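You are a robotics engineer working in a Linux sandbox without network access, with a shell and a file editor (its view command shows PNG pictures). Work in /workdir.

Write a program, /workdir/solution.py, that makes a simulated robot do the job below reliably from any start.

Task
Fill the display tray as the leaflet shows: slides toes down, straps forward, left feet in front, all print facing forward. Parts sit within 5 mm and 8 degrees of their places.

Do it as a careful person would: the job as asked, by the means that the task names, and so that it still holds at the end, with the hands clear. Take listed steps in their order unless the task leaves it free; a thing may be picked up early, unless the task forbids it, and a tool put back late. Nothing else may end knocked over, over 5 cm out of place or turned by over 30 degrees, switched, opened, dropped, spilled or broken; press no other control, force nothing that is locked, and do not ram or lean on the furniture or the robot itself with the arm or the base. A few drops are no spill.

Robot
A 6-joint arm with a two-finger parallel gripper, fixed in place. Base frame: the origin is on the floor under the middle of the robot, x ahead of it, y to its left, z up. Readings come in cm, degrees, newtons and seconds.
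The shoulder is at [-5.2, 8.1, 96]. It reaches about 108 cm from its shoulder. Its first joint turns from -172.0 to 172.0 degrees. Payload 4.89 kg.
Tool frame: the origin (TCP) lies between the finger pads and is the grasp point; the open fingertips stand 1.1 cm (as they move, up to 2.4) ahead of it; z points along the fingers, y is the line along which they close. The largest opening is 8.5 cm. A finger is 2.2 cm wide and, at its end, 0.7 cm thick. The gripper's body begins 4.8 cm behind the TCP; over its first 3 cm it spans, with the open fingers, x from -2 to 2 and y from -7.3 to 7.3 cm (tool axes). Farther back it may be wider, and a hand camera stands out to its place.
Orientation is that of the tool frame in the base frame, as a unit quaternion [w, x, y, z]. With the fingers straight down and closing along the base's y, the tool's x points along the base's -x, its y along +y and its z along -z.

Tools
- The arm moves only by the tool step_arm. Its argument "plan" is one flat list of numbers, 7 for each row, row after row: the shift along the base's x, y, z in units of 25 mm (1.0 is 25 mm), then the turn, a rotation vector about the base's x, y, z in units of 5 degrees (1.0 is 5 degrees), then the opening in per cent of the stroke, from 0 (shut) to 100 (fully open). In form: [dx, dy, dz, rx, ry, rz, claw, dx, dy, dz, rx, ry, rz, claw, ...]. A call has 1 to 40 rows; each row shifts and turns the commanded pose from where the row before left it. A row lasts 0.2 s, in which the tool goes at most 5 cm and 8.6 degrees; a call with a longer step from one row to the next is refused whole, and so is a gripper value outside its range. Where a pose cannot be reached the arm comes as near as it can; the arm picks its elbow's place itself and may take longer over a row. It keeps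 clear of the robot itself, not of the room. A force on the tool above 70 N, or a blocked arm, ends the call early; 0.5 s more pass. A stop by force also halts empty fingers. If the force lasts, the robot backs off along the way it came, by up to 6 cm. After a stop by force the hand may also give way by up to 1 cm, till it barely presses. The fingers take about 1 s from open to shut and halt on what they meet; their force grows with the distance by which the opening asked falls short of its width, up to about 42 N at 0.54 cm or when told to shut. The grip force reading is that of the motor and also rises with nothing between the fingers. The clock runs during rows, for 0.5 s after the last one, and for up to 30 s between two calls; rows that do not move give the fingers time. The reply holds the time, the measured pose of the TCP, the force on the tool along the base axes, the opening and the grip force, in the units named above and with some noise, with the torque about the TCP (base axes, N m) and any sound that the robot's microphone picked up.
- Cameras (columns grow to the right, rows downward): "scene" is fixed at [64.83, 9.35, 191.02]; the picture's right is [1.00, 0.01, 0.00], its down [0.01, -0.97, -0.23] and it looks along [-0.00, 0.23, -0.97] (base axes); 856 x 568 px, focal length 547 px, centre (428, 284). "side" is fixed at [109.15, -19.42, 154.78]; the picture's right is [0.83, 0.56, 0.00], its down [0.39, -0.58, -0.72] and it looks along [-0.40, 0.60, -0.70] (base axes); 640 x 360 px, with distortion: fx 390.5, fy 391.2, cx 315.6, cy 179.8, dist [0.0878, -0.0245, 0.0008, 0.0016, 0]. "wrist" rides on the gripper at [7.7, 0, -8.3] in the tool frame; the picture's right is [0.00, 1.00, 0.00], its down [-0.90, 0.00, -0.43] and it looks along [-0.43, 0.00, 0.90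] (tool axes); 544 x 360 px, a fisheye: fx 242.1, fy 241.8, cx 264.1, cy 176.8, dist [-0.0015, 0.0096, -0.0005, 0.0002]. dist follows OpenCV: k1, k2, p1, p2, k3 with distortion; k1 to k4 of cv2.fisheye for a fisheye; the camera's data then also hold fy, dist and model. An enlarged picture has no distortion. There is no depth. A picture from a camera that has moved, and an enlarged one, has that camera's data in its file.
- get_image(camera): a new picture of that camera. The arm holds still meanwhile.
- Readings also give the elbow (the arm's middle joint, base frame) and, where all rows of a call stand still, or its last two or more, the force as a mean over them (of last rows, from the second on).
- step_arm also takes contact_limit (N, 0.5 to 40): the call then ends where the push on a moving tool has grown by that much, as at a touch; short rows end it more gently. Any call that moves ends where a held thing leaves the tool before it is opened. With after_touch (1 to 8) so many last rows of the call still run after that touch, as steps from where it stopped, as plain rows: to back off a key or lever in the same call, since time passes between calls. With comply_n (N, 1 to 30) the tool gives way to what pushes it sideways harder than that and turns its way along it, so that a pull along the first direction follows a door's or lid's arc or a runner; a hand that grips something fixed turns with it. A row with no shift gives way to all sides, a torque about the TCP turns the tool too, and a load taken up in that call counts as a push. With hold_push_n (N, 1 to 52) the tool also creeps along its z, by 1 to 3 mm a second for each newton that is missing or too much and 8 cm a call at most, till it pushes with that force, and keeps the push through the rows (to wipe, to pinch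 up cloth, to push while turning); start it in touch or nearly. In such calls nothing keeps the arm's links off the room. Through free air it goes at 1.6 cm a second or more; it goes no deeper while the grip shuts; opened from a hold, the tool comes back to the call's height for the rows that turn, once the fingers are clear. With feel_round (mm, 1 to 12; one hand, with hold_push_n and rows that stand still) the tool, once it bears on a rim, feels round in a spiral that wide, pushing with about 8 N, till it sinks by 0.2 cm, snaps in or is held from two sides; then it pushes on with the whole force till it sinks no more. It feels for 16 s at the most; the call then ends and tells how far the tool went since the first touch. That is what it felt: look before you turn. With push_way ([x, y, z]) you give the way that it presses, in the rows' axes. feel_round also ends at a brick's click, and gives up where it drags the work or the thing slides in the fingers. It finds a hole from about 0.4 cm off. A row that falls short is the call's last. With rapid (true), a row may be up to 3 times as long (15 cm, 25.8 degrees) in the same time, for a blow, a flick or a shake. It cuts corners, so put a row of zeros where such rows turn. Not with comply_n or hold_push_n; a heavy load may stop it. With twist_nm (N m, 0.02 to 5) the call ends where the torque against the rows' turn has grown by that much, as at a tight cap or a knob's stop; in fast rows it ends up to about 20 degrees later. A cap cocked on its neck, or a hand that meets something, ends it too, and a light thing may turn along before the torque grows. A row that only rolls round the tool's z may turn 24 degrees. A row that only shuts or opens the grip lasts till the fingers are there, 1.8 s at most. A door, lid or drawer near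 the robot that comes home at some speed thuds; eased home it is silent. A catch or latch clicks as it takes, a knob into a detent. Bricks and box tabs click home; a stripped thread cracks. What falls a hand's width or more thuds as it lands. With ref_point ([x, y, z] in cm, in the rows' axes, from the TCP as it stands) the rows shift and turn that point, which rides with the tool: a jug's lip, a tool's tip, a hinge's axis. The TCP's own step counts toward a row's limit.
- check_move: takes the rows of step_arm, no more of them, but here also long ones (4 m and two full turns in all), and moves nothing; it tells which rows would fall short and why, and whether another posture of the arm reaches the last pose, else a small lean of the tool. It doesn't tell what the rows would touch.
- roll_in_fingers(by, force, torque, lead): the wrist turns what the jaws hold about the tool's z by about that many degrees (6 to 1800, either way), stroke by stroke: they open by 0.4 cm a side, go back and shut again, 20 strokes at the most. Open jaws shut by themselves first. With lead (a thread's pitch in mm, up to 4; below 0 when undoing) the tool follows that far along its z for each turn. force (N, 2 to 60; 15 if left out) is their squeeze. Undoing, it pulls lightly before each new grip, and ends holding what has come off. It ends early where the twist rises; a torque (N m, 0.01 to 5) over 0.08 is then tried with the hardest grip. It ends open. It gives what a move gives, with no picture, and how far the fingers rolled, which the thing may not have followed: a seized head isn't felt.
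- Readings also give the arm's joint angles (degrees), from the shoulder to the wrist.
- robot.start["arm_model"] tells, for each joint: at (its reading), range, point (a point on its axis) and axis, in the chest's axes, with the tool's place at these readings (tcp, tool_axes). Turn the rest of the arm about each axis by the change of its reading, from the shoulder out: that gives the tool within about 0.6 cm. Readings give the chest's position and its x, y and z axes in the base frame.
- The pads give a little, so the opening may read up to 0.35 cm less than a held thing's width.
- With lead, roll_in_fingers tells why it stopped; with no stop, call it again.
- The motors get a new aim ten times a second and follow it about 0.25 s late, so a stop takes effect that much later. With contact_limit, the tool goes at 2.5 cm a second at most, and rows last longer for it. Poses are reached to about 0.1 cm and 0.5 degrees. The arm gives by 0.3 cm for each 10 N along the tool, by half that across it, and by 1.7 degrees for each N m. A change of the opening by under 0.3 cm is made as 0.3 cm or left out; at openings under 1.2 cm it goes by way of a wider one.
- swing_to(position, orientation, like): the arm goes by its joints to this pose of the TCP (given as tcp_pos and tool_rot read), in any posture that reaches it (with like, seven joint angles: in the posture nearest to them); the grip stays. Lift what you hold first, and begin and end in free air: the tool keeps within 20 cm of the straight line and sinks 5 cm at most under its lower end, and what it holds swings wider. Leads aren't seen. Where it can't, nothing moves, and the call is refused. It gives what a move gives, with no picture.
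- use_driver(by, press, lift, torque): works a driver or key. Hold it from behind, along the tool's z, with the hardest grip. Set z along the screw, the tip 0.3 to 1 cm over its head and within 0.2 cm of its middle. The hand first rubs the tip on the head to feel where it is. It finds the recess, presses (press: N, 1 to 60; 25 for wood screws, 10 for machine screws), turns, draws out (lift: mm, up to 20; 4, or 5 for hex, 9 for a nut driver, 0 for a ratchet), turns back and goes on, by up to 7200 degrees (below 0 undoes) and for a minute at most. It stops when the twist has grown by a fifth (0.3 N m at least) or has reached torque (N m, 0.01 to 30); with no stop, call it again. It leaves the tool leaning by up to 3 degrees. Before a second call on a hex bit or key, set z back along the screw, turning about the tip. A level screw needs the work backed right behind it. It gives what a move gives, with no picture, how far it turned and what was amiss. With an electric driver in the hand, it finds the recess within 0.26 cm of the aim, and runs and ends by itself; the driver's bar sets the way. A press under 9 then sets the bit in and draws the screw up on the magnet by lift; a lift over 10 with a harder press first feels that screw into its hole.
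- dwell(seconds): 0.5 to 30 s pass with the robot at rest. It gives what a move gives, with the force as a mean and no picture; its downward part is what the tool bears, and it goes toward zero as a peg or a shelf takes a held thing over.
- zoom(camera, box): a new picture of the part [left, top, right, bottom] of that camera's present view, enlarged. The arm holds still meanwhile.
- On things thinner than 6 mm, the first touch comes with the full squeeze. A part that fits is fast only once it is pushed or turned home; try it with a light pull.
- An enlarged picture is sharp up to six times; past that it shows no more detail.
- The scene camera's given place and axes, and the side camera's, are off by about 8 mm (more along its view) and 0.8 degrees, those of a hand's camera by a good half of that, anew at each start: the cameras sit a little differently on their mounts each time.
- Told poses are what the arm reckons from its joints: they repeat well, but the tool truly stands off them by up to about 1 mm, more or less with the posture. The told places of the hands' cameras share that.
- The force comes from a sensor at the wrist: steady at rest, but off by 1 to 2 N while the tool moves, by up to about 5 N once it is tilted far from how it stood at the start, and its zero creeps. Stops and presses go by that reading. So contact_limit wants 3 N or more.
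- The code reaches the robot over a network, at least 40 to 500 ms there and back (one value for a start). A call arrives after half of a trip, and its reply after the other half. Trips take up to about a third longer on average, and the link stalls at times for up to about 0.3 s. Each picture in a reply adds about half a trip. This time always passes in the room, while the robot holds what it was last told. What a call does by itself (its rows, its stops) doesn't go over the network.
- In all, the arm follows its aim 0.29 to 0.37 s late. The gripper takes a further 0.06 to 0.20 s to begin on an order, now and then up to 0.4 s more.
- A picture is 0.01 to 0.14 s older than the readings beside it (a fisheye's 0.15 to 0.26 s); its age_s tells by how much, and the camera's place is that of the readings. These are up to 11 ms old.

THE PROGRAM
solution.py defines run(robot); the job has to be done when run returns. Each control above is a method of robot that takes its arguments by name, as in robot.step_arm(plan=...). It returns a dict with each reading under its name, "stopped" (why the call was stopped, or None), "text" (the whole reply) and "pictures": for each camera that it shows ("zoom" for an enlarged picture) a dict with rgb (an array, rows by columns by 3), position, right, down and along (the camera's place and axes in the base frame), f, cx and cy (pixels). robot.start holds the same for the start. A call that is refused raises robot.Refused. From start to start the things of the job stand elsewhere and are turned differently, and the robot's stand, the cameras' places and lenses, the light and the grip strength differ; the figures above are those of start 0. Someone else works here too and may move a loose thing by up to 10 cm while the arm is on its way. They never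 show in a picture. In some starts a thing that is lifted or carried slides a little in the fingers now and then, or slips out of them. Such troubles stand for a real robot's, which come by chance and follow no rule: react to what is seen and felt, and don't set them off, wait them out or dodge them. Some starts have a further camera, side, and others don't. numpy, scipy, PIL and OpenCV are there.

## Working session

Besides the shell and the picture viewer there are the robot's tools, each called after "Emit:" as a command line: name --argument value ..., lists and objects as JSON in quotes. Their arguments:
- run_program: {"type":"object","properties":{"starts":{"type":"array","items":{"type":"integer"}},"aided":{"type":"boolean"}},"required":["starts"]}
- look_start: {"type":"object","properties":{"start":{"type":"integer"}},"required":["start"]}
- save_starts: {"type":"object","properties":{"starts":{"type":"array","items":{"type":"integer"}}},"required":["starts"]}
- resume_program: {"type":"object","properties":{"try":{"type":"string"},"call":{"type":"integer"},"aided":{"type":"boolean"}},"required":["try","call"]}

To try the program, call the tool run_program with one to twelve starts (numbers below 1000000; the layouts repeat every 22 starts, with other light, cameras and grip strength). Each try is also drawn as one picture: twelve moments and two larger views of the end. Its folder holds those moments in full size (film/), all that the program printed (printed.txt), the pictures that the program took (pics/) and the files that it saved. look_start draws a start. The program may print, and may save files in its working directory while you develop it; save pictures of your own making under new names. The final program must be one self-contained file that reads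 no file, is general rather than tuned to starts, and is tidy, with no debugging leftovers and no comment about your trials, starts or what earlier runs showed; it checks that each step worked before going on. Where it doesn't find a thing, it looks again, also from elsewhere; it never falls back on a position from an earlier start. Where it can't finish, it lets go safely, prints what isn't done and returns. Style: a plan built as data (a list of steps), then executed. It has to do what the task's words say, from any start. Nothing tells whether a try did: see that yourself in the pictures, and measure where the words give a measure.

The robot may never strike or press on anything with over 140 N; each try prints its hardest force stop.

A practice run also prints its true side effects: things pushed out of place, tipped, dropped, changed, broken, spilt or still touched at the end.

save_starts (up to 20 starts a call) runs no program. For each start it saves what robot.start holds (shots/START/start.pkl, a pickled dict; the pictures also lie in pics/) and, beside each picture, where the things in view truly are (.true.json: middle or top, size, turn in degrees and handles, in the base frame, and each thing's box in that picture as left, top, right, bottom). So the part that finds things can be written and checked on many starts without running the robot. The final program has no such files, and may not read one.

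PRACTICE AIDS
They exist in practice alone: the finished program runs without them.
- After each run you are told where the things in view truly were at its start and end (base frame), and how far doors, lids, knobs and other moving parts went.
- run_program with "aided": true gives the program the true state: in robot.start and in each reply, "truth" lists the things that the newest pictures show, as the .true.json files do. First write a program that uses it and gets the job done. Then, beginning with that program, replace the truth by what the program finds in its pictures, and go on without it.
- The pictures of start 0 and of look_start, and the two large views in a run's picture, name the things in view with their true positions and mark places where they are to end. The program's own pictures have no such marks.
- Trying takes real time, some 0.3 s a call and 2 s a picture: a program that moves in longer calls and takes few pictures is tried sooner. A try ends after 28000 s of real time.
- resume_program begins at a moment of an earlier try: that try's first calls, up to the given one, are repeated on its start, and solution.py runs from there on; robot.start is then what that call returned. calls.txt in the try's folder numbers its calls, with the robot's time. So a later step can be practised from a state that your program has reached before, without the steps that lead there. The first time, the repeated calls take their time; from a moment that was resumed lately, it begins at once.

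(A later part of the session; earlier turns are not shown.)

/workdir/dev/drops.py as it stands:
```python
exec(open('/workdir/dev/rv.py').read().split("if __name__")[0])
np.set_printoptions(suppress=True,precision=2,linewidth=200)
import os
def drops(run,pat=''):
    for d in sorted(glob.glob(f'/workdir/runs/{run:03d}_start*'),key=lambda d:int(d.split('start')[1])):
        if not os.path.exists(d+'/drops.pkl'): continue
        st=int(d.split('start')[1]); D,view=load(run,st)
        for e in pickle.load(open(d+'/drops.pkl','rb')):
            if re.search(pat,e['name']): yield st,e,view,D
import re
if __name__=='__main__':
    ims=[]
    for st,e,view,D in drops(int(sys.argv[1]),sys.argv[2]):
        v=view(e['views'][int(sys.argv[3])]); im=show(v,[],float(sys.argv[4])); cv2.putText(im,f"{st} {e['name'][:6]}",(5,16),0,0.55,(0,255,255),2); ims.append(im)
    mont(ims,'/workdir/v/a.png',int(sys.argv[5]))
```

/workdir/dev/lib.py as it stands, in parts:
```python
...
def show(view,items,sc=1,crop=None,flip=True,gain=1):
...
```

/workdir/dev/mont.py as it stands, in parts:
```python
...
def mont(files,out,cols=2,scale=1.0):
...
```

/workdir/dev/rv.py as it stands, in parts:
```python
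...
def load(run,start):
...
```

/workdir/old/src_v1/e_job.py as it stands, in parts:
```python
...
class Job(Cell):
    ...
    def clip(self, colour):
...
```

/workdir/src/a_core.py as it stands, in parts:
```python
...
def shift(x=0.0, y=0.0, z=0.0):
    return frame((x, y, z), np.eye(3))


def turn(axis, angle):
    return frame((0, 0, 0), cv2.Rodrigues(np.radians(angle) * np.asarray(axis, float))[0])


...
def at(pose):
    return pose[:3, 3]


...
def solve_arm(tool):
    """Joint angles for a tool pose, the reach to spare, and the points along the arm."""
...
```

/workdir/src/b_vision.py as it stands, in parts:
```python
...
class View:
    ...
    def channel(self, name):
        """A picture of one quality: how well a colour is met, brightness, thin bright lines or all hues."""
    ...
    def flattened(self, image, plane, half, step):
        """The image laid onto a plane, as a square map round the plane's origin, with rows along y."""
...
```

Emit:
run_program --starts '[1,3,13,18]' --aided true

```text
start 1: the program ran to its end; ended at 934 s after 388 calls; force stops 0; side effects: none; picture: runs/019_start1/film.png
truly, at the start (base frame, cm): display tray middle [55.4, 55.3, 79.6], turned -40.0 degrees; long divider middle [47.4, 47.1, 79.2], turned -42.0 degrees; short divider middle [80.2, 26.5, 79.2], turned 35.0 degrees; short divider middle [82.3, 23.7, 79.2], turned 35.0 degrees; short divider middle [84.3, 20.8, 79.2], turned 35.0 degrees; pink left-foot toddler slide middle [31.5, 58.6, 76.4], turned -42.0 degrees; pink right-foot toddler slide middle [80.7, 39.0, 76.4], turned 141.0 degrees; pink size clip middle [42.2, 41.6, 77.1], turned -49.0 degrees; green left-foot toddler slide middle [61.4, 31.1, 76.4], turned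 -44.0 degrees; green right-foot toddler slide middle [52.2, 84.3, 76.4], turned -37.0 degrees; green size clip middle [34.9, 49.9, 77.1], turned -49.0 degrees; orange left-foot toddler slide middle [32.7, 84.6, 76.4], turned 123.0 degrees; orange right-foot toddler slide middle [74.2, 44.5, 76.4], turned -43.0 degrees; orange size clip middle [45.8, 37.5, 77.1], turned -49.0 degrees; purple left-foot toddler slide middle [68.6, 26.2, 76.4], turned 136.0 degrees; purple right-foot toddler slide middle [25.0, 66.2, 76.4], turned -47.0 degrees
truly, at the end (base frame, cm): display tray middle [55.4, 55.3, 79.6], turned -40.0 degrees; long divider middle [55.2, 55.0, 79.1], turned -40.0 degrees; short divider middle [49.9, 59.4, 79.1], turned 50.0 degrees; short divider middle [55.2, 55.1, 79.1], turned 50.0 degrees; short divider middle [60.4, 50.7, 79.1], turned 39.0 degrees; pink left-foot toddler slide middle [32.4, 60.1, 76.4], turned -36.0 degrees; pink right-foot toddler slide middle [76.6, 23.4, 78.7], turned 89.0 degrees; pink size clip middle [42.0, 41.7, 77.1], turned -49.0 degrees; green left-foot toddler slide middle [55.5, 25.3, 76.4], turned -32.0 degrees; green right-foot toddler slide middle [54.6, 59.4, 81.9], turned 140.0 degrees; green size clip middle [34.9, 49.9, 77.1], turned -49.0 degrees; orange left-foot toddler slide middle [32.7, 84.6, 76.4], turned 123.0 degrees; orange right-foot toddler slide middle [83.1, 43.6, 76.4], turned -56.0 degrees; orange size clip middle [49.4, 39.5, 74.4], turned -141.0 degrees; purple left-foot toddler slide middle [62.6, 25.7, 77.6], turned -170.0 degrees; purple right-foot toddler slide middle [60.5, 54.2, 81.9], turned 139.0 degrees
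The tray is filled.

start 3: the program ran to its end; ended at 885 s after 406 calls; force stops 0; side effects: none; picture: runs/019_start3/film.png
truly, at the start (base frame, cm): display tray middle [54.1, 61.0, 79.6], turned -47.0 degrees; long divider middle [45.0, 48.5, 79.2], turned -49.0 degrees; short divider middle [74.8, 23.1, 79.2], turned 26.0 degrees; short divider middle [76.4, 19.9, 79.2], turned 26.0 degrees; short divider middle [77.9, 16.8, 79.2], turned 26.0 degrees; pink left-foot toddler slide middle [30.9, 66.0, 76.4], turned -46.0 degrees; pink right-foot toddler slide middle [81.0, 38.6, 76.4], turned 127.0 degrees; pink size clip middle [38.4, 45.3, 77.1], turned -48.0 degrees; green left-foot toddler slide middle [59.3, 36.4, 76.4], turned -49.0 degrees; green right-foot toddler slide middle [44.1, 89.2, 76.4], turned -42.0 degrees; green size clip middle [31.1, 53.5, 77.1], turned -48.0 degrees; orange left-foot toddler slide middle [23.6, 86.8, 76.4], turned 160.0 degrees; orange right-foot toddler slide middle [72.6, 48.6, 76.4], turned -54.0 degrees; orange size clip middle [42.1, 41.1, 77.1], turned -48.0 degrees; purple left-foot toddler slide middle [65.1, 26.7, 76.4], turned 124.0 degrees; purple right-foot toddler slide middle [27.8, 75.3, 76.4], turned -39.0 degrees
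truly, at the end (base frame, cm): display tray middle [54.4, 61.2, 79.6], turned -46.0 degrees; long divider middle [54.1, 60.9, 79.1], turned -46.0 degrees; short divider middle [49.4, 65.8, 79.1], turned 45.0 degrees; short divider middle [54.1, 60.9, 79.2], turned 45.0 degrees; short divider middle [58.8, 56.0, 79.1], turned 44.0 degrees; pink left-foot toddler slide middle [37.1, 73.7, 76.4], turned 108.0 degrees; pink right-foot toddler slide middle [80.9, 43.4, 76.4], turned 12.0 degrees; pink size clip middle [38.0, 45.6, 77.1], turned -49.0 degrees; green left-foot toddler slide middle [73.9, 49.1, 76.4], turned -30.0 degrees; green right-foot toddler slide middle [44.1, 89.2, 76.4], turned -42.0 degrees; green size clip middle [44.4, 57.0, 74.4], turned -53.0 degrees; orange left-foot toddler slide middle [23.6, 86.8, 76.4], turned 160.0 degrees; orange right-foot toddler slide middle [50.2, 64.2, 86.3], turned 74.0 degrees; orange size clip middle [42.2, 40.8, 77.1], turned -49.0 degrees; purple left-foot toddler slide middle [64.1, 34.2, 76.4], turned 6.0 degrees; purple right-foot toddler slide middle [37.8, 80.2, 77.6], turned -132.0 degrees
The tray is filled.

start 13: the program ran to its end; ended at 785 s after 346 calls; force stops 0; side effects: none; picture: runs/019_start13/film.png
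truly, at the start (base frame, cm): display tray middle [56.4, 57.1, 79.6], turned -48.0 degrees; long divider middle [47.3, 48.5, 79.2], turned -32.0 degrees; short divider middle [74.7, 21.8, 79.2], turned 40.0 degrees; short divider middle [77.0, 19.2, 79.2], turned 40.0 degrees; short divider middle [79.3, 16.5, 79.2], turned 40.0 degrees; pink left-foot toddler slide middle [32.5, 60.5, 76.4], turned -49.0 degrees; pink right-foot toddler slide middle [85.6, 38.8, 76.4], turned 124.0 degrees; pink size clip middle [41.4, 41.8, 77.1], turned -50.0 degrees; green left-foot toddler slide middle [61.6, 33.1, 76.4], turned -56.0 degrees; green right-foot toddler slide middle [40.1, 77.0, 76.4], turned -45.0 degrees; green size clip middle [34.4, 50.3, 77.1], turned -50.0 degrees; orange left-foot toddler slide middle [33.7, 85.8, 76.4], turned 144.0 degrees; orange right-foot toddler slide middle [73.4, 46.1, 76.4], turned -41.0 degrees; orange size clip middle [44.9, 37.6, 77.1], turned -50.0 degrees; purple left-foot toddler slide middle [66.5, 24.9, 76.4], turned 136.0 degrees; purple right-foot toddler slide middle [26.7, 66.4, 76.4], turned -47.0 degrees
truly, at the end (base frame, cm): display tray middle [56.5, 57.2, 79.6], turned -48.0 degrees; long divider middle [56.2, 57.0, 79.2], turned -48.0 degrees; short divider middle [51.6, 62.0, 79.1], turned 42.0 degrees; short divider middle [56.2, 57.0, 79.1], turned 42.0 degrees; short divider middle [60.8, 52.0, 79.1], turned 42.0 degrees; pink left-foot toddler slide middle [24.3, 56.3, 76.4], turned -71.0 degrees; pink right-foot toddler slide middle [77.2, 38.8, 76.4], turned 123.0 degrees; pink size clip middle [44.6, 54.6, 74.4], turned -42.0 degrees; green left-foot toddler slide middle [50.1, 51.2, 76.6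], turned -11.0 degrees; green right-foot toddler slide middle [56.2, 61.2, 81.9], turned 133.0 degrees; green size clip middle [29.5, 49.5, 74.4], turned -136.0 degrees; orange left-foot toddler slide middle [33.7, 85.8, 76.4], turned 144.0 degrees; orange right-foot toddler slide middle [73.2, 55.2, 76.4], turned 69.0 degrees; orange size clip middle [45.1, 37.1, 77.1], turned -50.0 degrees; purple left-foot toddler slide middle [61.3, 47.2, 81.9], turned 131.0 degrees; purple right-foot toddler slide middle [26.7, 66.4, 76.4], turned -47.0 degrees
The tray is filled.

start 18: the program ran to its end; ended at 688 s after 305 calls; force stops 0; side effects: none; picture: runs/019_start18/film.png
truly, at the start (base frame, cm): display tray middle [50.8, 57.2, 79.6], turned -44.0 degrees; long divider middle [39.6, 46.7, 79.2], turned -51.0 degrees; short divider middle [71.2, 22.0, 79.2], turned 69.0 degrees; short divider middle [74.4, 20.8, 79.2], turned 69.0 degrees; short divider middle [77.7, 19.6, 79.2], turned 69.0 degrees; pink left-foot toddler slide middle [27.2, 62.4, 76.4], turned -43.0 degrees; pink right-foot toddler slide middle [75.8, 41.6, 76.4], turned 136.0 degrees; pink size clip middle [34.0, 41.8, 77.1], turned -48.0 degrees; green left-foot toddler slide middle [54.3, 32.7, 76.4], turned -35.0 degrees; green right-foot toddler slide middle [37.3, 81.2, 76.4], turned -49.0 degrees; green size clip middle [26.6, 50.0, 77.1], turned -48.0 degrees; orange left-foot toddler slide middle [24.9, 88.0, 76.4], turned 133.0 degrees; orange right-foot toddler slide middle [69.4, 48.1, 76.4], turned -44.0 degrees; orange size clip middle [37.7, 37.7, 77.1], turned -48.0 degrees; purple left-foot toddler slide middle [62.6, 27.9, 76.4], turned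 137.0 degrees; purple right-foot toddler slide middle [21.1, 68.6, 76.4], turned -47.0 degrees
truly, at the end (base frame, cm): display tray middle [50.9, 57.3, 79.6], turned -44.0 degrees; long divider middle [50.7, 57.0, 79.1], turned -44.0 degrees; short divider middle [45.9, 61.7, 79.1], turned 46.0 degrees; short divider middle [50.7, 57.0, 79.1], turned 45.0 degrees; short divider middle [55.6, 52.3, 79.1], turned 46.0 degrees; pink left-foot toddler slide middle [27.2, 62.5, 76.4], turned -45.0 degrees; pink right-foot toddler slide middle [74.6, 43.4, 76.5], turned -143.0 degrees; pink size clip middle [34.0, 41.8, 77.1], turned -48.0 degrees; green left-foot toddler slide middle [52.9, 40.9, 77.3], turned 29.0 degrees; green right-foot toddler slide middle [50.5, 61.1, 81.9], turned 137.0 degrees; green size clip middle [41.5, 53.8, 74.4], turned -64.0 degrees; orange left-foot toddler slide middle [24.9, 88.0, 76.4], turned 133.0 degrees; orange right-foot toddler slide middle [69.3, 48.1, 76.4], turned -45.0 degrees; orange size clip middle [37.7, 37.7, 77.1], turned -48.0 degrees; purple left-foot toddler slide middle [62.7, 28.5, 76.4], turned 25.0 degrees; purple right-foot toddler slide middle [29.7, 79.0, 76.4], turned 79.0 degrees
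Stopped: the arm did not get through (None). Not done: x.
```

```bash
cd /workdir && python3 dev/drops.py 19 "slide" 2 0.48 6; grep "STOP.*left the\|SLIP\|TROUBLE\|sits.*False" runs/019_start*/log.txt | grep -v "not in the fingers" | cut -c1-170 | head -30
```

```text
runs/019_start1/log.txt:[185 403s] TROUBLE ('the green right slide has moved',) take<install_part
runs/019_start13/log.txt:[133 256s] TROUBLE ('the pink right slide has moved',) take<_collect
runs/019_start13/log.txt:[252 552s] TROUBLE ('the fingers met something over the purple right slide',) take<_collect
runs/019_start18/log.txt:[154 312s] TROUBLE ('the hand has no room to take the orange right slide',) choose_hold<take
runs/019_start18/log.txt:[166 345s]    SLIP green right slide [4.45 0.05 5.06 0.84] [4.22 0.04 5.04 0.23]
runs/019_start18/log.txt:[182 387s] TROUBLE ('the fingers met something over the pink left slide',) take<_collect
runs/019_start18/log.txt:[302 685s] TROUBLE ('the arm did not get through (None)',) go<travel
runs/019_start18/log.txt:[304 687s] TROUBLE ('the arm did not get through (None)',) go<rise
runs/019_start18/log.txt:[305 688s] TROUBLE ('the arm did not get through (None)',) go<rise
runs/019_start3/log.txt:[62 110s]   sits install_part<_ipart long divider False err [-0.06 -0.01 -0.01  1.88 -0.24 -0.02] true [-0.07 -0.34  5.1 ] (0, 0)
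runs/019_start3/log.txt:[198 394s] TROUBLE ('the hand has no room to take the green right slide',) choose_hold<take
runs/019_start3/log.txt:[203 403s] TROUBLE ('the hand has no room to take the green right slide',) choose_hold<take
runs/019_start3/log.txt:[208 412s] TROUBLE ('the hand has no room to take the green right slide',) choose_hold<take
runs/019_start3/log.txt:[213 421s] TROUBLE ('the hand has no room to take the green right slide',) choose_hold<take
runs/019_start3/log.txt:[218 430s] TROUBLE ('the hand has no room to take the green right slide',) choose_hold<take
runs/019_start3/log.txt:[223 439s] TROUBLE ('the hand has no room to take the green right slide',) choose_hold<take
runs/019_start3/log.txt:[226 445s] TROUBLE ('green right slide: the hand has no room to take the green right slide',) install_part<_ipart
```

View /workdir/v/a.png

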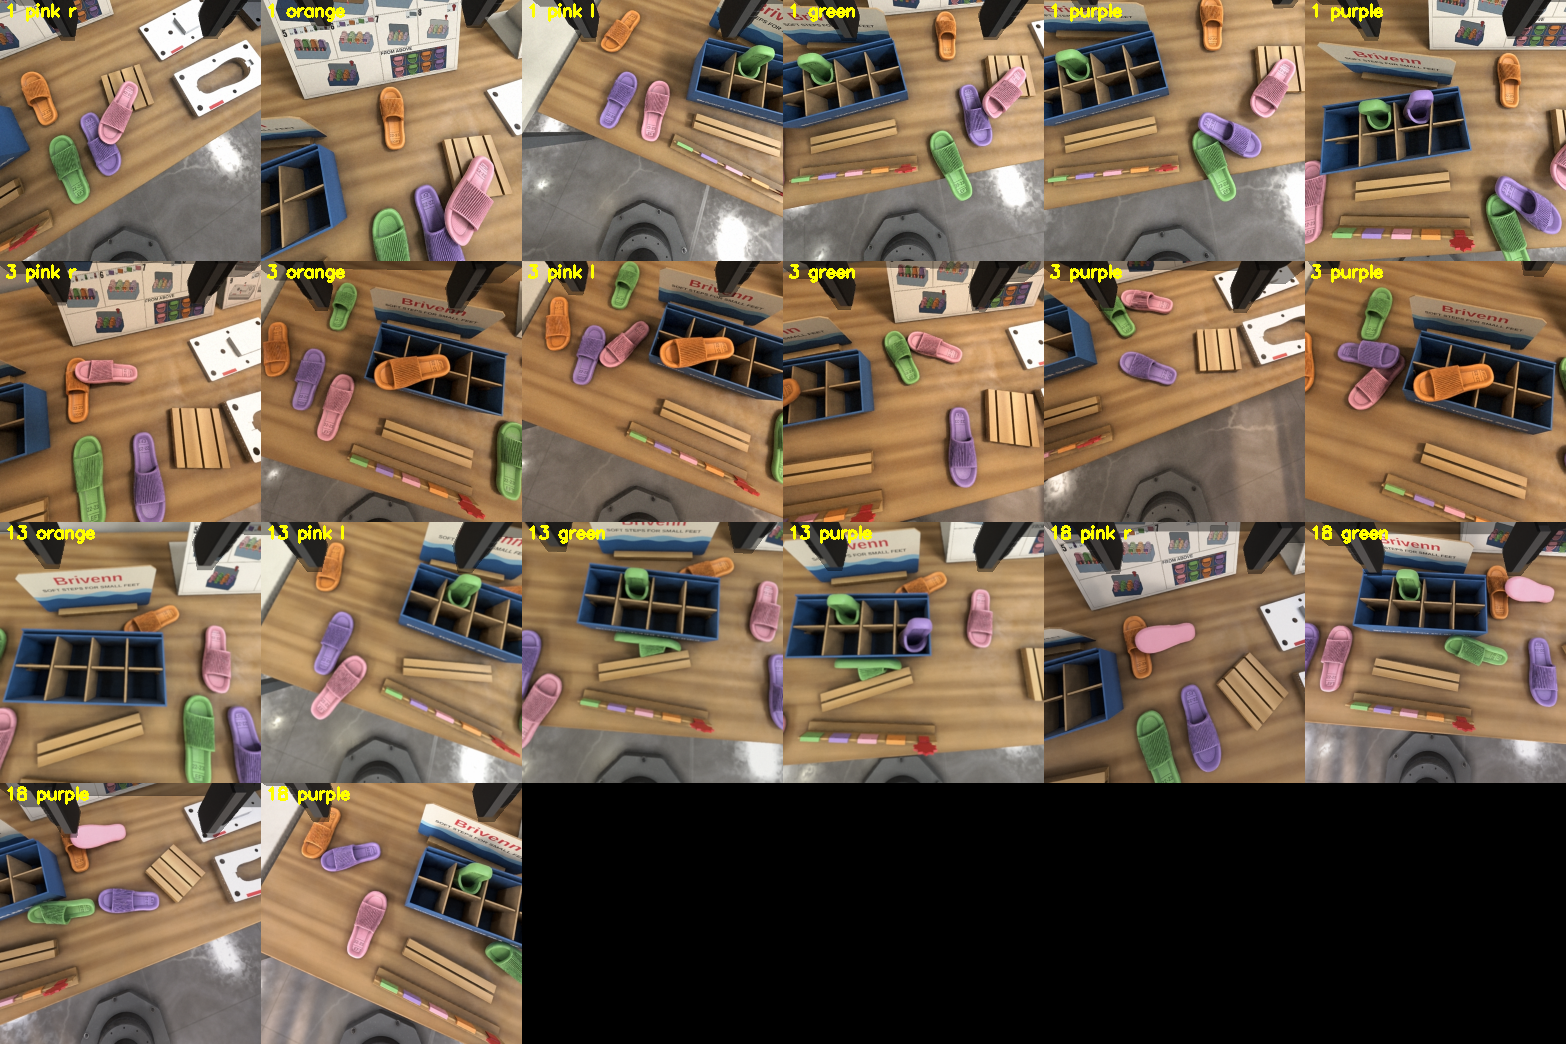

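```bash
cd /workdir && tail -12 runs/019_start18/log.txt | cut -c1-200; tail -8 runs/018_start18/log.txt | cut -c1-200; python3 - <<'E'
exec(open('/workdir/dev/drops.py').read().split("if __name__=='__main__':\n    ims")[0])
for run in (18,19):
    D,view=load(run,18)
    for m in D['views'][-4:]:
        print(m['n'],at(m['tool']),solve_arm(m['tool'])[:2])
E
tail -5 runs/019_start18/calls.txt | cut -c1-300
```

```text
[289 651s] INJECT green clip at [-3.43 -6.2  13.82]
[289 651s] TROUBLE ('it is not in the fingers',) follow<lower
[290 653s]   grip _collect<run 8.5 -> 8.53
[301 679s] STEP orange clip
[302 685s]    SHORT clock: 685.1 tcp_pos: [30.08, 37.62, 104.22] tool_rot: [0.239, -0.407, 0.878, 0.081] wrist_force: [-0.4, -0.5, -1.1] moment: [0.12, -0.1, 0.02] width: 8.53 gripper_force: 0.1 joint
[302 685s] TROUBLE ('the arm did not get through (None)',) go<travel
[303 686s]   grip _collect<run 8.5 -> 8.53
[304 687s]    SHORT clock: 687.3 tcp_pos: [30.09, 37.61, 104.21] tool_rot: [0.239, -0.408, 0.878, 0.081] wrist_force: [-0.4, -0.7, -1.0] moment: [0.15, -0.1, 0.04] width: 8.53 gripper_force: 0.1 joint
[304 687s] TROUBLE ('the arm did not get through (None)',) go<rise
[305 688s]    SHORT clock: 688.4 tcp_pos: [30.09, 37.61, 104.21] tool_rot: [0.239, -0.408, 0.878, 0.081] wrist_force: [-0.4, -0.6, -1.0] moment: [0.12, -0.08, 0.04] width: 8.53 gripper_force: 0.0 join
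[305 688s] TROUBLE ('the arm did not get through (None)',) go<rise
[305 688s] END cpu 23
[185 414s] INJECT star at [  9.74 -23.59   4.6 ]
[185 414s] TROUBLE ('it is not in the fingers',) follow<go
[186 416s]   grip _collect<run 8.5 -> 8.53
[190 425s]    SHORT clock: 425.1 tcp_pos: [26.14, 35.28, 105.3] tool_rot: [0.238, 0.067, 0.969, -0.011] wrist_force: [-1.0, 0.5, -0.3] moment: [-0.1, -0.08, -0.04] width: 8.53 gripper_force: 0.1 joint
[190 425s] TROUBLE ('the arm did not get through (None)',) go<travel
[191 426s]    SHORT clock: 426.2 tcp_pos: [26.13, 35.26, 105.3] tool_rot: [0.238, 0.068, 0.969, -0.012] wrist_force: [-0.9, 0.5, -0.2] moment: [-0.09, -0.07, -0.05] width: 8.53 gripper_force: 0.1 join
[191 426s] TROUBLE ('the arm did not get through (None)',) go<rise
[191 426s] END cpu 14
177 [28.58 36.68 92.56] (array([ 39.69,  -7.14, 147.94, 172.78,  89.03,  -1.85]), np.float64(58.91453391307583))
179 [38.85 36.44 87.16] (array([ 32.74,  11.17, 121.11, 132.52,  91.21, -98.7 ]), np.float64(41.43370905484886))
181 [41.31 33.52 86.91] (array([ 27.78,  10.97, 121.75, 132.66,  90.48,  75.58]), np.float64(41.82994936318116))
189 [ 33.49  45.4  106.29] (array([ 54.71,  11.21,  90.35,  92.24, 113.38, 112.76]), np.float64(24.05777980712147))
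295 [ 28.34  52.16 105.24] (array([ 62.58,   5.06, 107.6 , 131.4 , 112.35,  48.29]), np.float64(33.372142564967895))
297 [ 45.76  57.47 111.08] (array([ 44.79,  33.22,  49.62,  74.82,  91.48, -10.39]), np.float64(7.526663905688764))
299 [ 46.95  39.35 105.32] (array([ 17.74,   3.16, 105.7 , 113.12,  61.36, -81.4 ]), np.float64(32.28973555628267))
301 [ 56.9   49.1  106.21] (array([  26.42,   36.5 ,   52.28,   71.99,   70.9 , -131.68]), np.float64(8.342964976865275))
301 679.0 s zoom
302 685.1 s step_arm
303 686.3 s step_arm
304 687.3 s step_arm
305 688.4 s step_arm
```

```bash
cd /workdir && grep "^\[302 .*SHORT" runs/019_start18/log.txt | cut -c180-620; grep "^\[190 .*SHORT" runs/018_start18/log.txt | cut -c180-620; grep -h "SHORT" runs/01[5-9]*/log.txt | wc -l; python3 - <<'E'
import pickle,numpy as np
for s in (0,3,18):
    S=pickle.load(open(f'/workdir/shots/{s}/start.pkl','rb')); print(s,S['chest position'],S['tcp_pos'],[ (np.round(j['point'],1).tolist()) for j in S['arm_model']['joints']] if 'joints' in S['arm_model'] else str(S['arm_model'])[:600])
E
```

```text
pper_force: 0.1 joint angles: [38.4, -19.6, 0.0, 133.0, 142.7, 87.4, -10.6] elbow: [-5.6, -8.31, 135.98] out of reach, approached as far as the arm can: row 25 (row 25: the arm would meet the robot's body; short by 0.6 cm and 2.0 degrees) jo
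pper_force: 0.1 joint angles: [55.4, -15.9, 0.0, 124.5, 122.4, 114.2, 60.3] elbow: [-1.19, -9.19, 136.91] out of reach, approached as far as the arm can: row 10 (row 10: the arm would meet the robot's body; short by 0.3 cm and 1.0 degrees) j
6
0 [0.0, -0.01, 96.0] [19.19, 41.21, 108.57] {'at': [54.2, -10.46, 0.0, 107.79, 97.31, 89.99, 54.22], 'range': [[-170.0, 170.0], [-95.0, 112.0], [0.0, 0.0], [2.0, 164.0], [-66.0, 273.0], [-170.0, 170.0], [-175.0, 175.0]], 'point': [[6.0, 0.0, 0.0], [-5.19, 8.07, 0.0], [-5.19, 8.07, 0.0], [0.92, -5.85, 41.79], [23.66, 25.69, 36.79], [13.36, 33.11, 36.79], [19.2, 41.22, 26.79]], 'axis': [[0.0, 0.0, 1.0], [-0.8111, 0.5849, 0.0], [0.0, 0.0, 0.0], [-0.8111, 0.5849, 0.0], [0.8111, -0.5849, 0.0], [-0.5849, -0.8111, 0.0003], [-0.0004, -0.0002, -1.0]], 'slides': [False, False, False, False, False, False, False], 'tcp': [19.2, 41.22, 12.58], 'tool
3 [-0.01, 0.01, 96.0] [52.11, 20.67, 103.65] {'at': [8.77, 1.33, 0.0, 104.38, 105.69, 90.0, 8.78], 'range': [[-170.0, 170.0], [-95.0, 112.0], [0.0, 0.0], [2.0, 164.0], [-66.0, 273.0], [-170.0, 170.0], [-175.0, 175.0]], 'point': [[6.0, 0.0, 0.0], [3.9, 13.64, 0.0], [3.9, 13.64, 0.0], [6.87, 0.84, 42.49], [44.16, 6.59, 31.88], [42.23, 19.14, 31.88], [52.11, 20.67, 21.88]], 'axis': [[0.0, 0.0, 1.0], [-0.1524, 0.9883, 0.0], [0.0, 0.0, 0.0], [-0.1524, 0.9883, 0.0], [0.1524, -0.9883, 0.0], [-0.9883, -0.1524, 0.0002], [-0.0002, 0.0, -1.0]], 'slides': [False, False, False, False, False, False, False], 'tcp': [52.11, 20.67, 7.67], 'tool_axes': [[
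18 [0.01, -0.01, 96.01] [18.42, 49.23, 108.88] {'at': [60.54, 0.25, 0.0, 97.67, 97.84, 89.97, 60.52], 'range': [[-170.0, 170.0], [-95.0, 112.0], [0.0, 0.0], [2.0, 164.0], [-66.0, 273.0], [-170.0, 170.0], [-175.0, 175.0]], 'point': [[6.0, 0.0, 0.0], [-6.02, 6.79, 0.0], [-6.02, 6.79, 0.0], [5.48, 0.51, 42.5], [24.58, 34.31, 37.1], [13.52, 40.56, 37.1], [18.43, 49.26, 27.08]], 'axis': [[0.0, 0.0, 1.0], [-0.8707, 0.4918, 0.0], [0.0, 0.0, 0.0], [-0.8707, 0.4918, 0.0], [0.8707, -0.4918, 0.0], [-0.4918, -0.8707, 0.0015], [-0.0012, -0.001, -1.0]], 'slides': [False, False, False, False, False, False, False], 'tcp': [18.41, 49.24, 12.88], 'tool_axes
```

```bash
cd /workdir && python3 - <<'E'
exec(open('/workdir/dev/drops.py').read().split("if __name__=='__main__':\n    ims")[0])
print(cv2.__version__)
ims=[]
L=list(drops(18,'divider|header'))
for i,k in ((4,2),(3,1),(13,2),(22,2),(31,1),(34,3)):
    st,e,view,D=L[i]; v=view(e['views'][k]); h=v.channel('hues')
    im=show(v,[],1,flip=False)
    t=time.time()
    for c,(ch,g,col) in enumerate(((h[...,0],40,(0,255,255)),(h[...,2]+3,50,(255,255,0)))):
        seg=cv2.createLineSegmentDetector(0,0.7,0.6,1.5).detect(np.uint8(np.clip((ch-(3 if c==0 else 0))*g,0,255)))[0][:,0]
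        seg=seg[norm(seg[:,:2]-seg[:,2:],axis=1)>14]
        for s in seg: cv2.line(im,tuple(np.int32(s[:2])),tuple(np.int32(s[2:])),col,1)
    print(st,e['name'],len(seg),time.time()-t,v.rgb.shape,v.focal)
    ims.append(np.ascontiguousarray(im[::-1,::-1]))
mont(ims,'/workdir/v/a.png',3)
E
```

```text
4.12.0
1 header 125 0.04835081100463867 (544, 544, 3) 371.0
1 right short divider 180 0.0872187614440918 (544, 544, 3) 359.3
6 right short divider 89 0.041097402572631836 (544, 544, 3) 361.0
13 header 58 0.033345699310302734 (544, 544, 3) 381.3
18 long divider 129 0.04242420196533203 (544, 544, 3) 358.7
18 right short divider 174 0.0458369255065918 (544, 544, 3) 360.1
```

View /workdir/v/a.png

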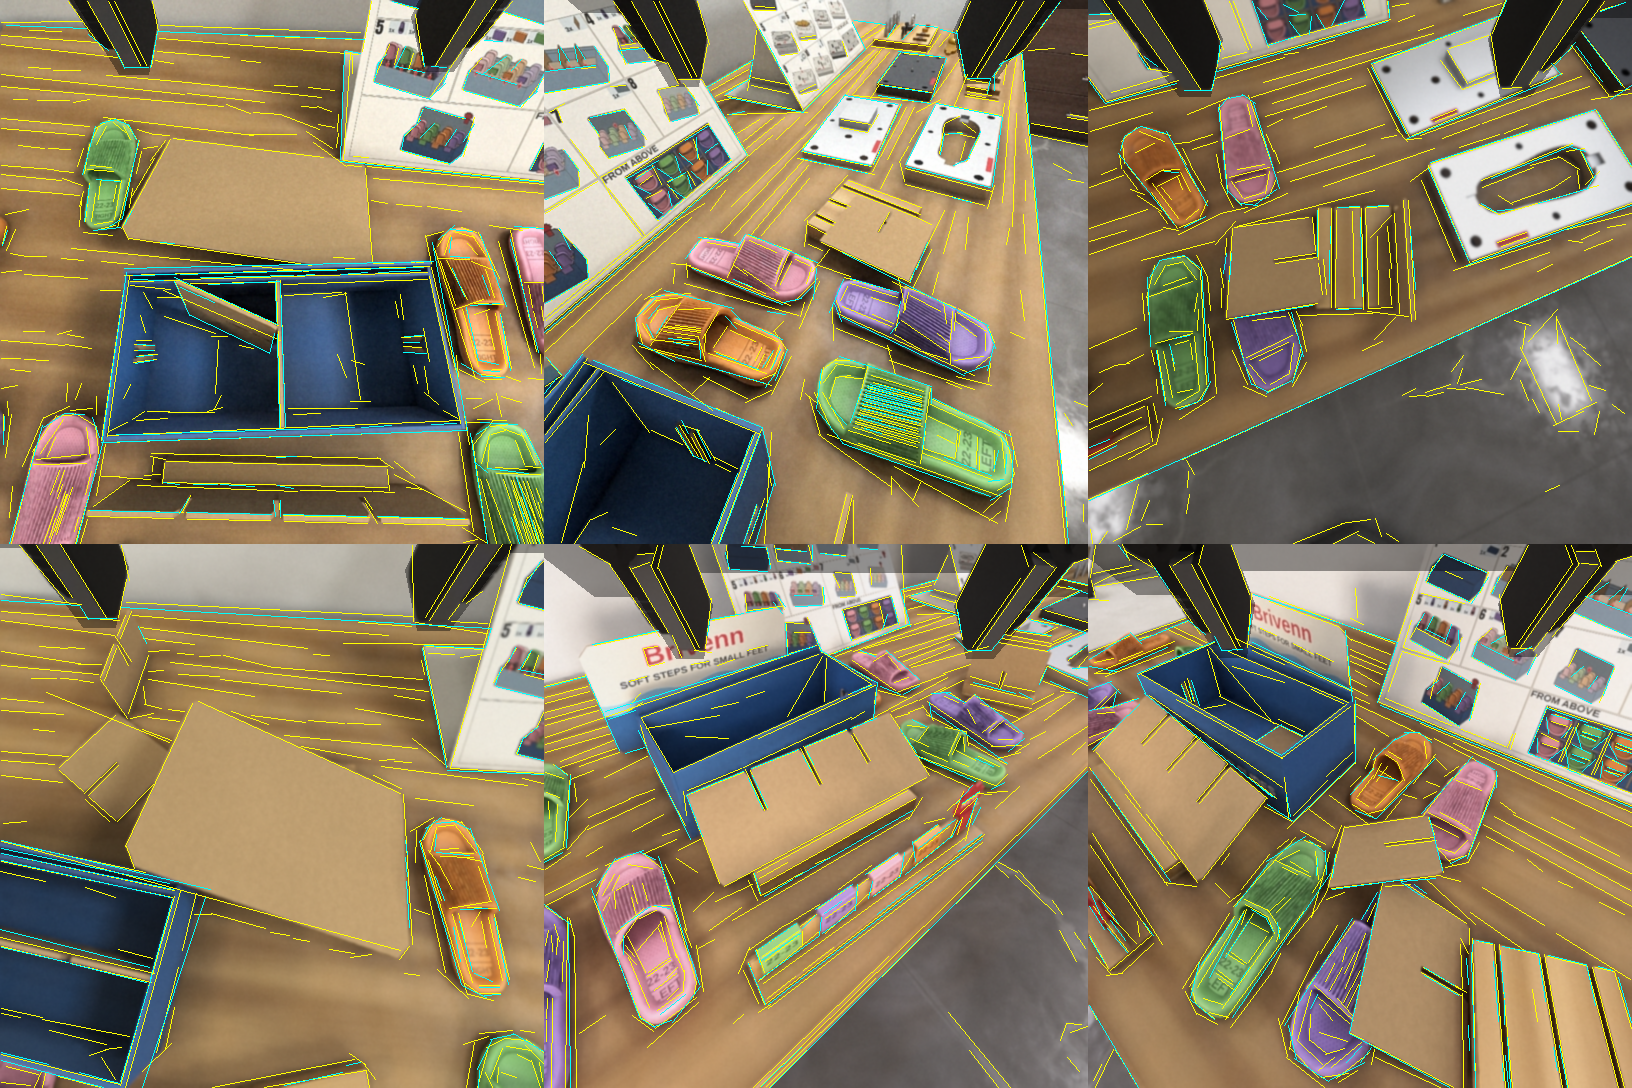

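```bash
cd /workdir && python3 - <<'E'
exec(open('/workdir/dev/drops.py').read().split("if __name__=='__main__':\n    ims")[0])
# rectify some cards to read off their exact outlines
D,view=load(18,13); L=list(drops(18,'header'))
for st,e,view,D in L:
    if st==13: break
ims=[]
v=view(e['views'][2]); T=[t for t in v.m['truth'] if 'short' in t['name'] and t['centre'][2]<74.3][0]; print(T)
v=view(e['views'][2])
def rect(v,pose,half,step):
    im=v.flattened(v.rgb,pose,half,step)[::-1,:,::-1].astype(np.uint8).copy()
    for k in range(-int(half*step),int(half*step)+1):
        p=int(half+k/step); cv2.line(im,(p,0),(p,8),(0,0,255)); cv2.line(im,(0,p),(8,p),(0,0,255))
    cv2.line(im,(half,0),(half,20),(255,0,0)); cv2.line(im,(0,half),(20,half),(255,0,0))
    return im
ims.append(rect(v,shift(*T['centre'][:2],74.3)@turn(Z,T['yaw']),280,0.025))
D,view=load(17,0)
P=dict((n,p) for n,p in D['things'] if n)
f=[f for f in D['fits'] if f['part']=='long divider' and 'examine' in f['who']][0]
im=rect(view(f['views'][0]),f['pose']@shift(7,0,-4.75)@turn(X,90),280,0.025); ims.append(im)
f=[f for f in D['fits'] if f['part']=='header' and 'examine' in f['who']][0]
im=rect(view(f['views'][0]),f['pose']@shift(7,0,-6)@turn(X,90),280,0.025); ims.append(im)
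mont(ims,'/workdir/v/a.png',3)
E
```

```text
{'name': 'short divider', 'centre': [54.3, 82.0, 74.1], 'size': [10.8, 0.3, 9.5], 'yaw': 103.0, 'tilt': 90, 'foot_top_z': [74.0, 74.3]}Traceback (most recent call last):
  File "<stdin>", line 15, in <module>
  File "<stdin>", line 10, in rect
  File "<string>", line 332, in flattened
ValueError: operands could not be broadcast together with shapes (561,561,3) (561,561) 
```

View /workdir/v/a.png

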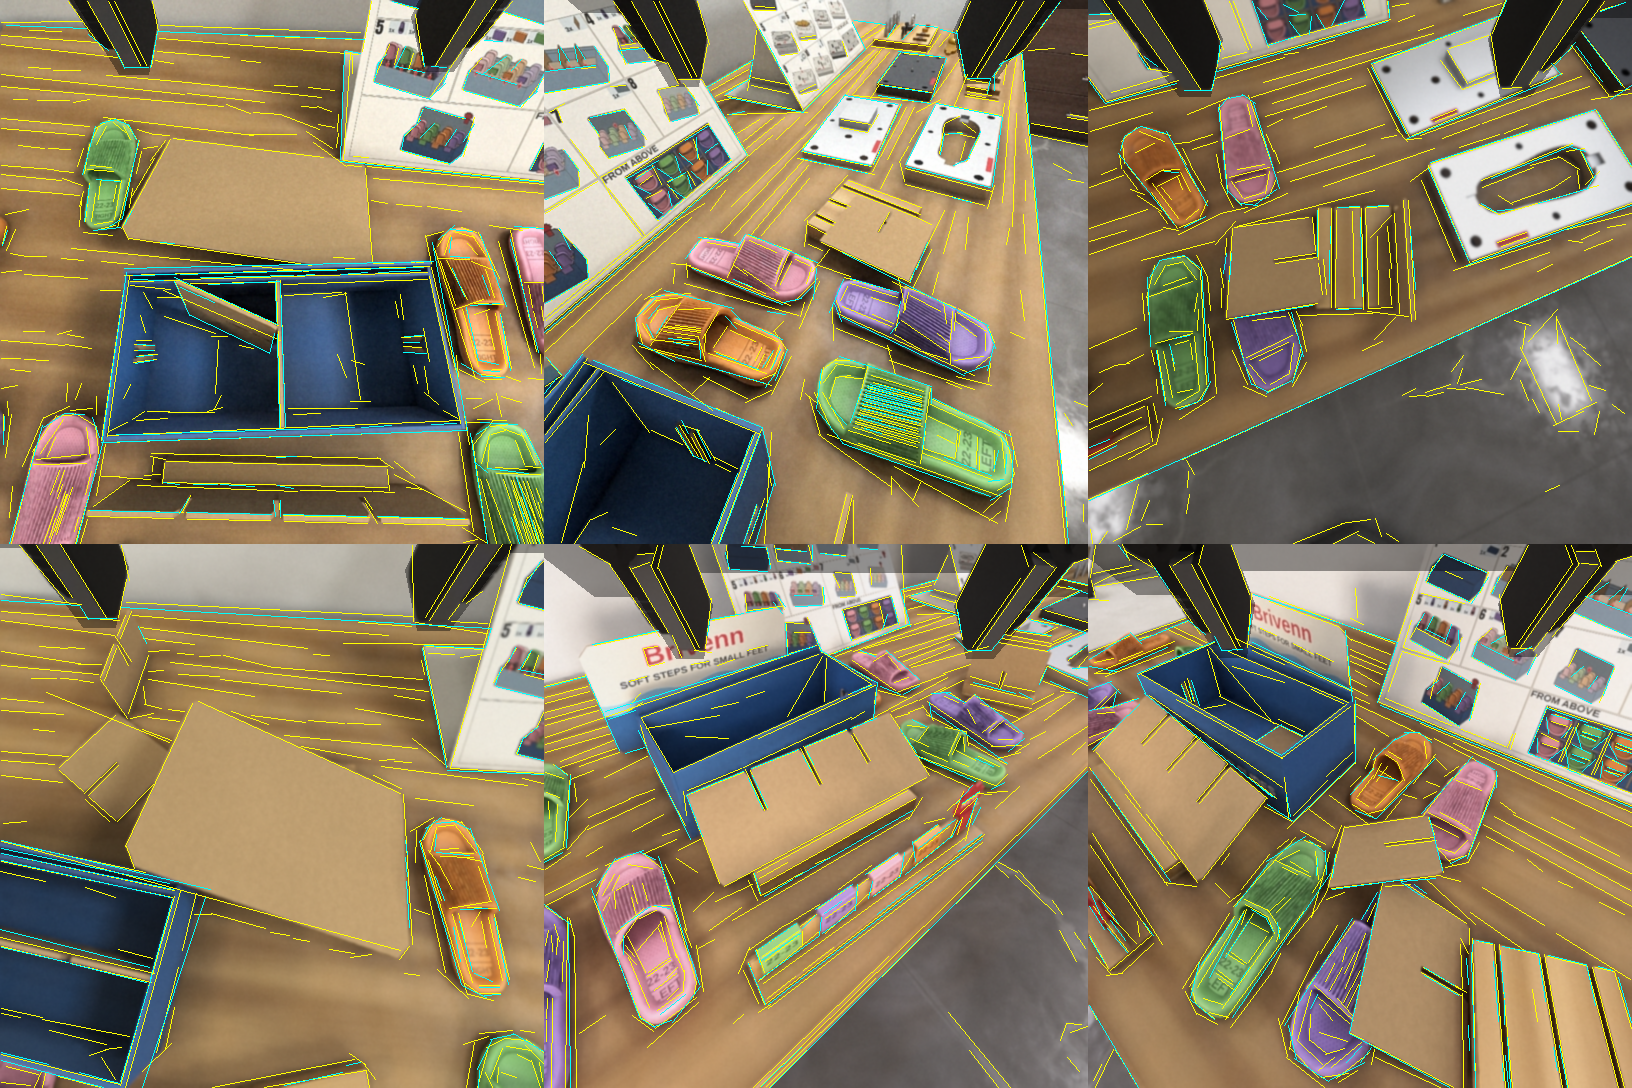

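```bash
cd /workdir && python3 - <<'E'
exec(open('/workdir/dev/drops.py').read().split("if __name__=='__main__':\n    ims")[0])
L=list(drops(18,'header'))
for st,e,view,D in L:
    if st==13: break
ims=[]
v=view(e['views'][2]); T=[t for t in v.m['truth'] if 'short' in t['name'] and t['centre'][2]<74.3][0]
def rect(v,pose,half,step):
    im=np.dstack([v.flattened(np.ascontiguousarray(v.rgb[...,c]),pose,half,step) for c in (2,1,0)])[::-1].astype(np.uint8).copy()
    for k in range(-int(half*step),int(half*step)+1):
        p=int(half+k/step); cv2.line(im,(p,0),(p,8),(0,0,255)); cv2.line(im,(0,p),(8,p),(0,0,255))
    cv2.line(im,(half,0),(half,20),(255,0,0)); cv2.line(im,(0,half),(20,half),(255,0,0))
    return im
ims.append(rect(v,shift(*T['centre'][:2],74.3)@turn(Z,T['yaw']),210,1/30))
D,view=load(17,0)
f=[f for f in D['fits'] if f['part']=='long divider' and 'examine' in f['who']][0]
im=rect(view(f['views'][0]),f['pose']@shift(7,0,-4.75)@turn(X,90),210,1/30); ims.append(im)
f=[f for f in D['fits'] if f['part']=='header' and 'examine' in f['who']][0]
im=rect(view(f['views'][0]),f['pose']@shift(7,0,-6)@turn(X,90),210,1/30); ims.append(im)
mont(ims,'/workdir/v/a.png',3)
E
```

```text
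(no output)
```

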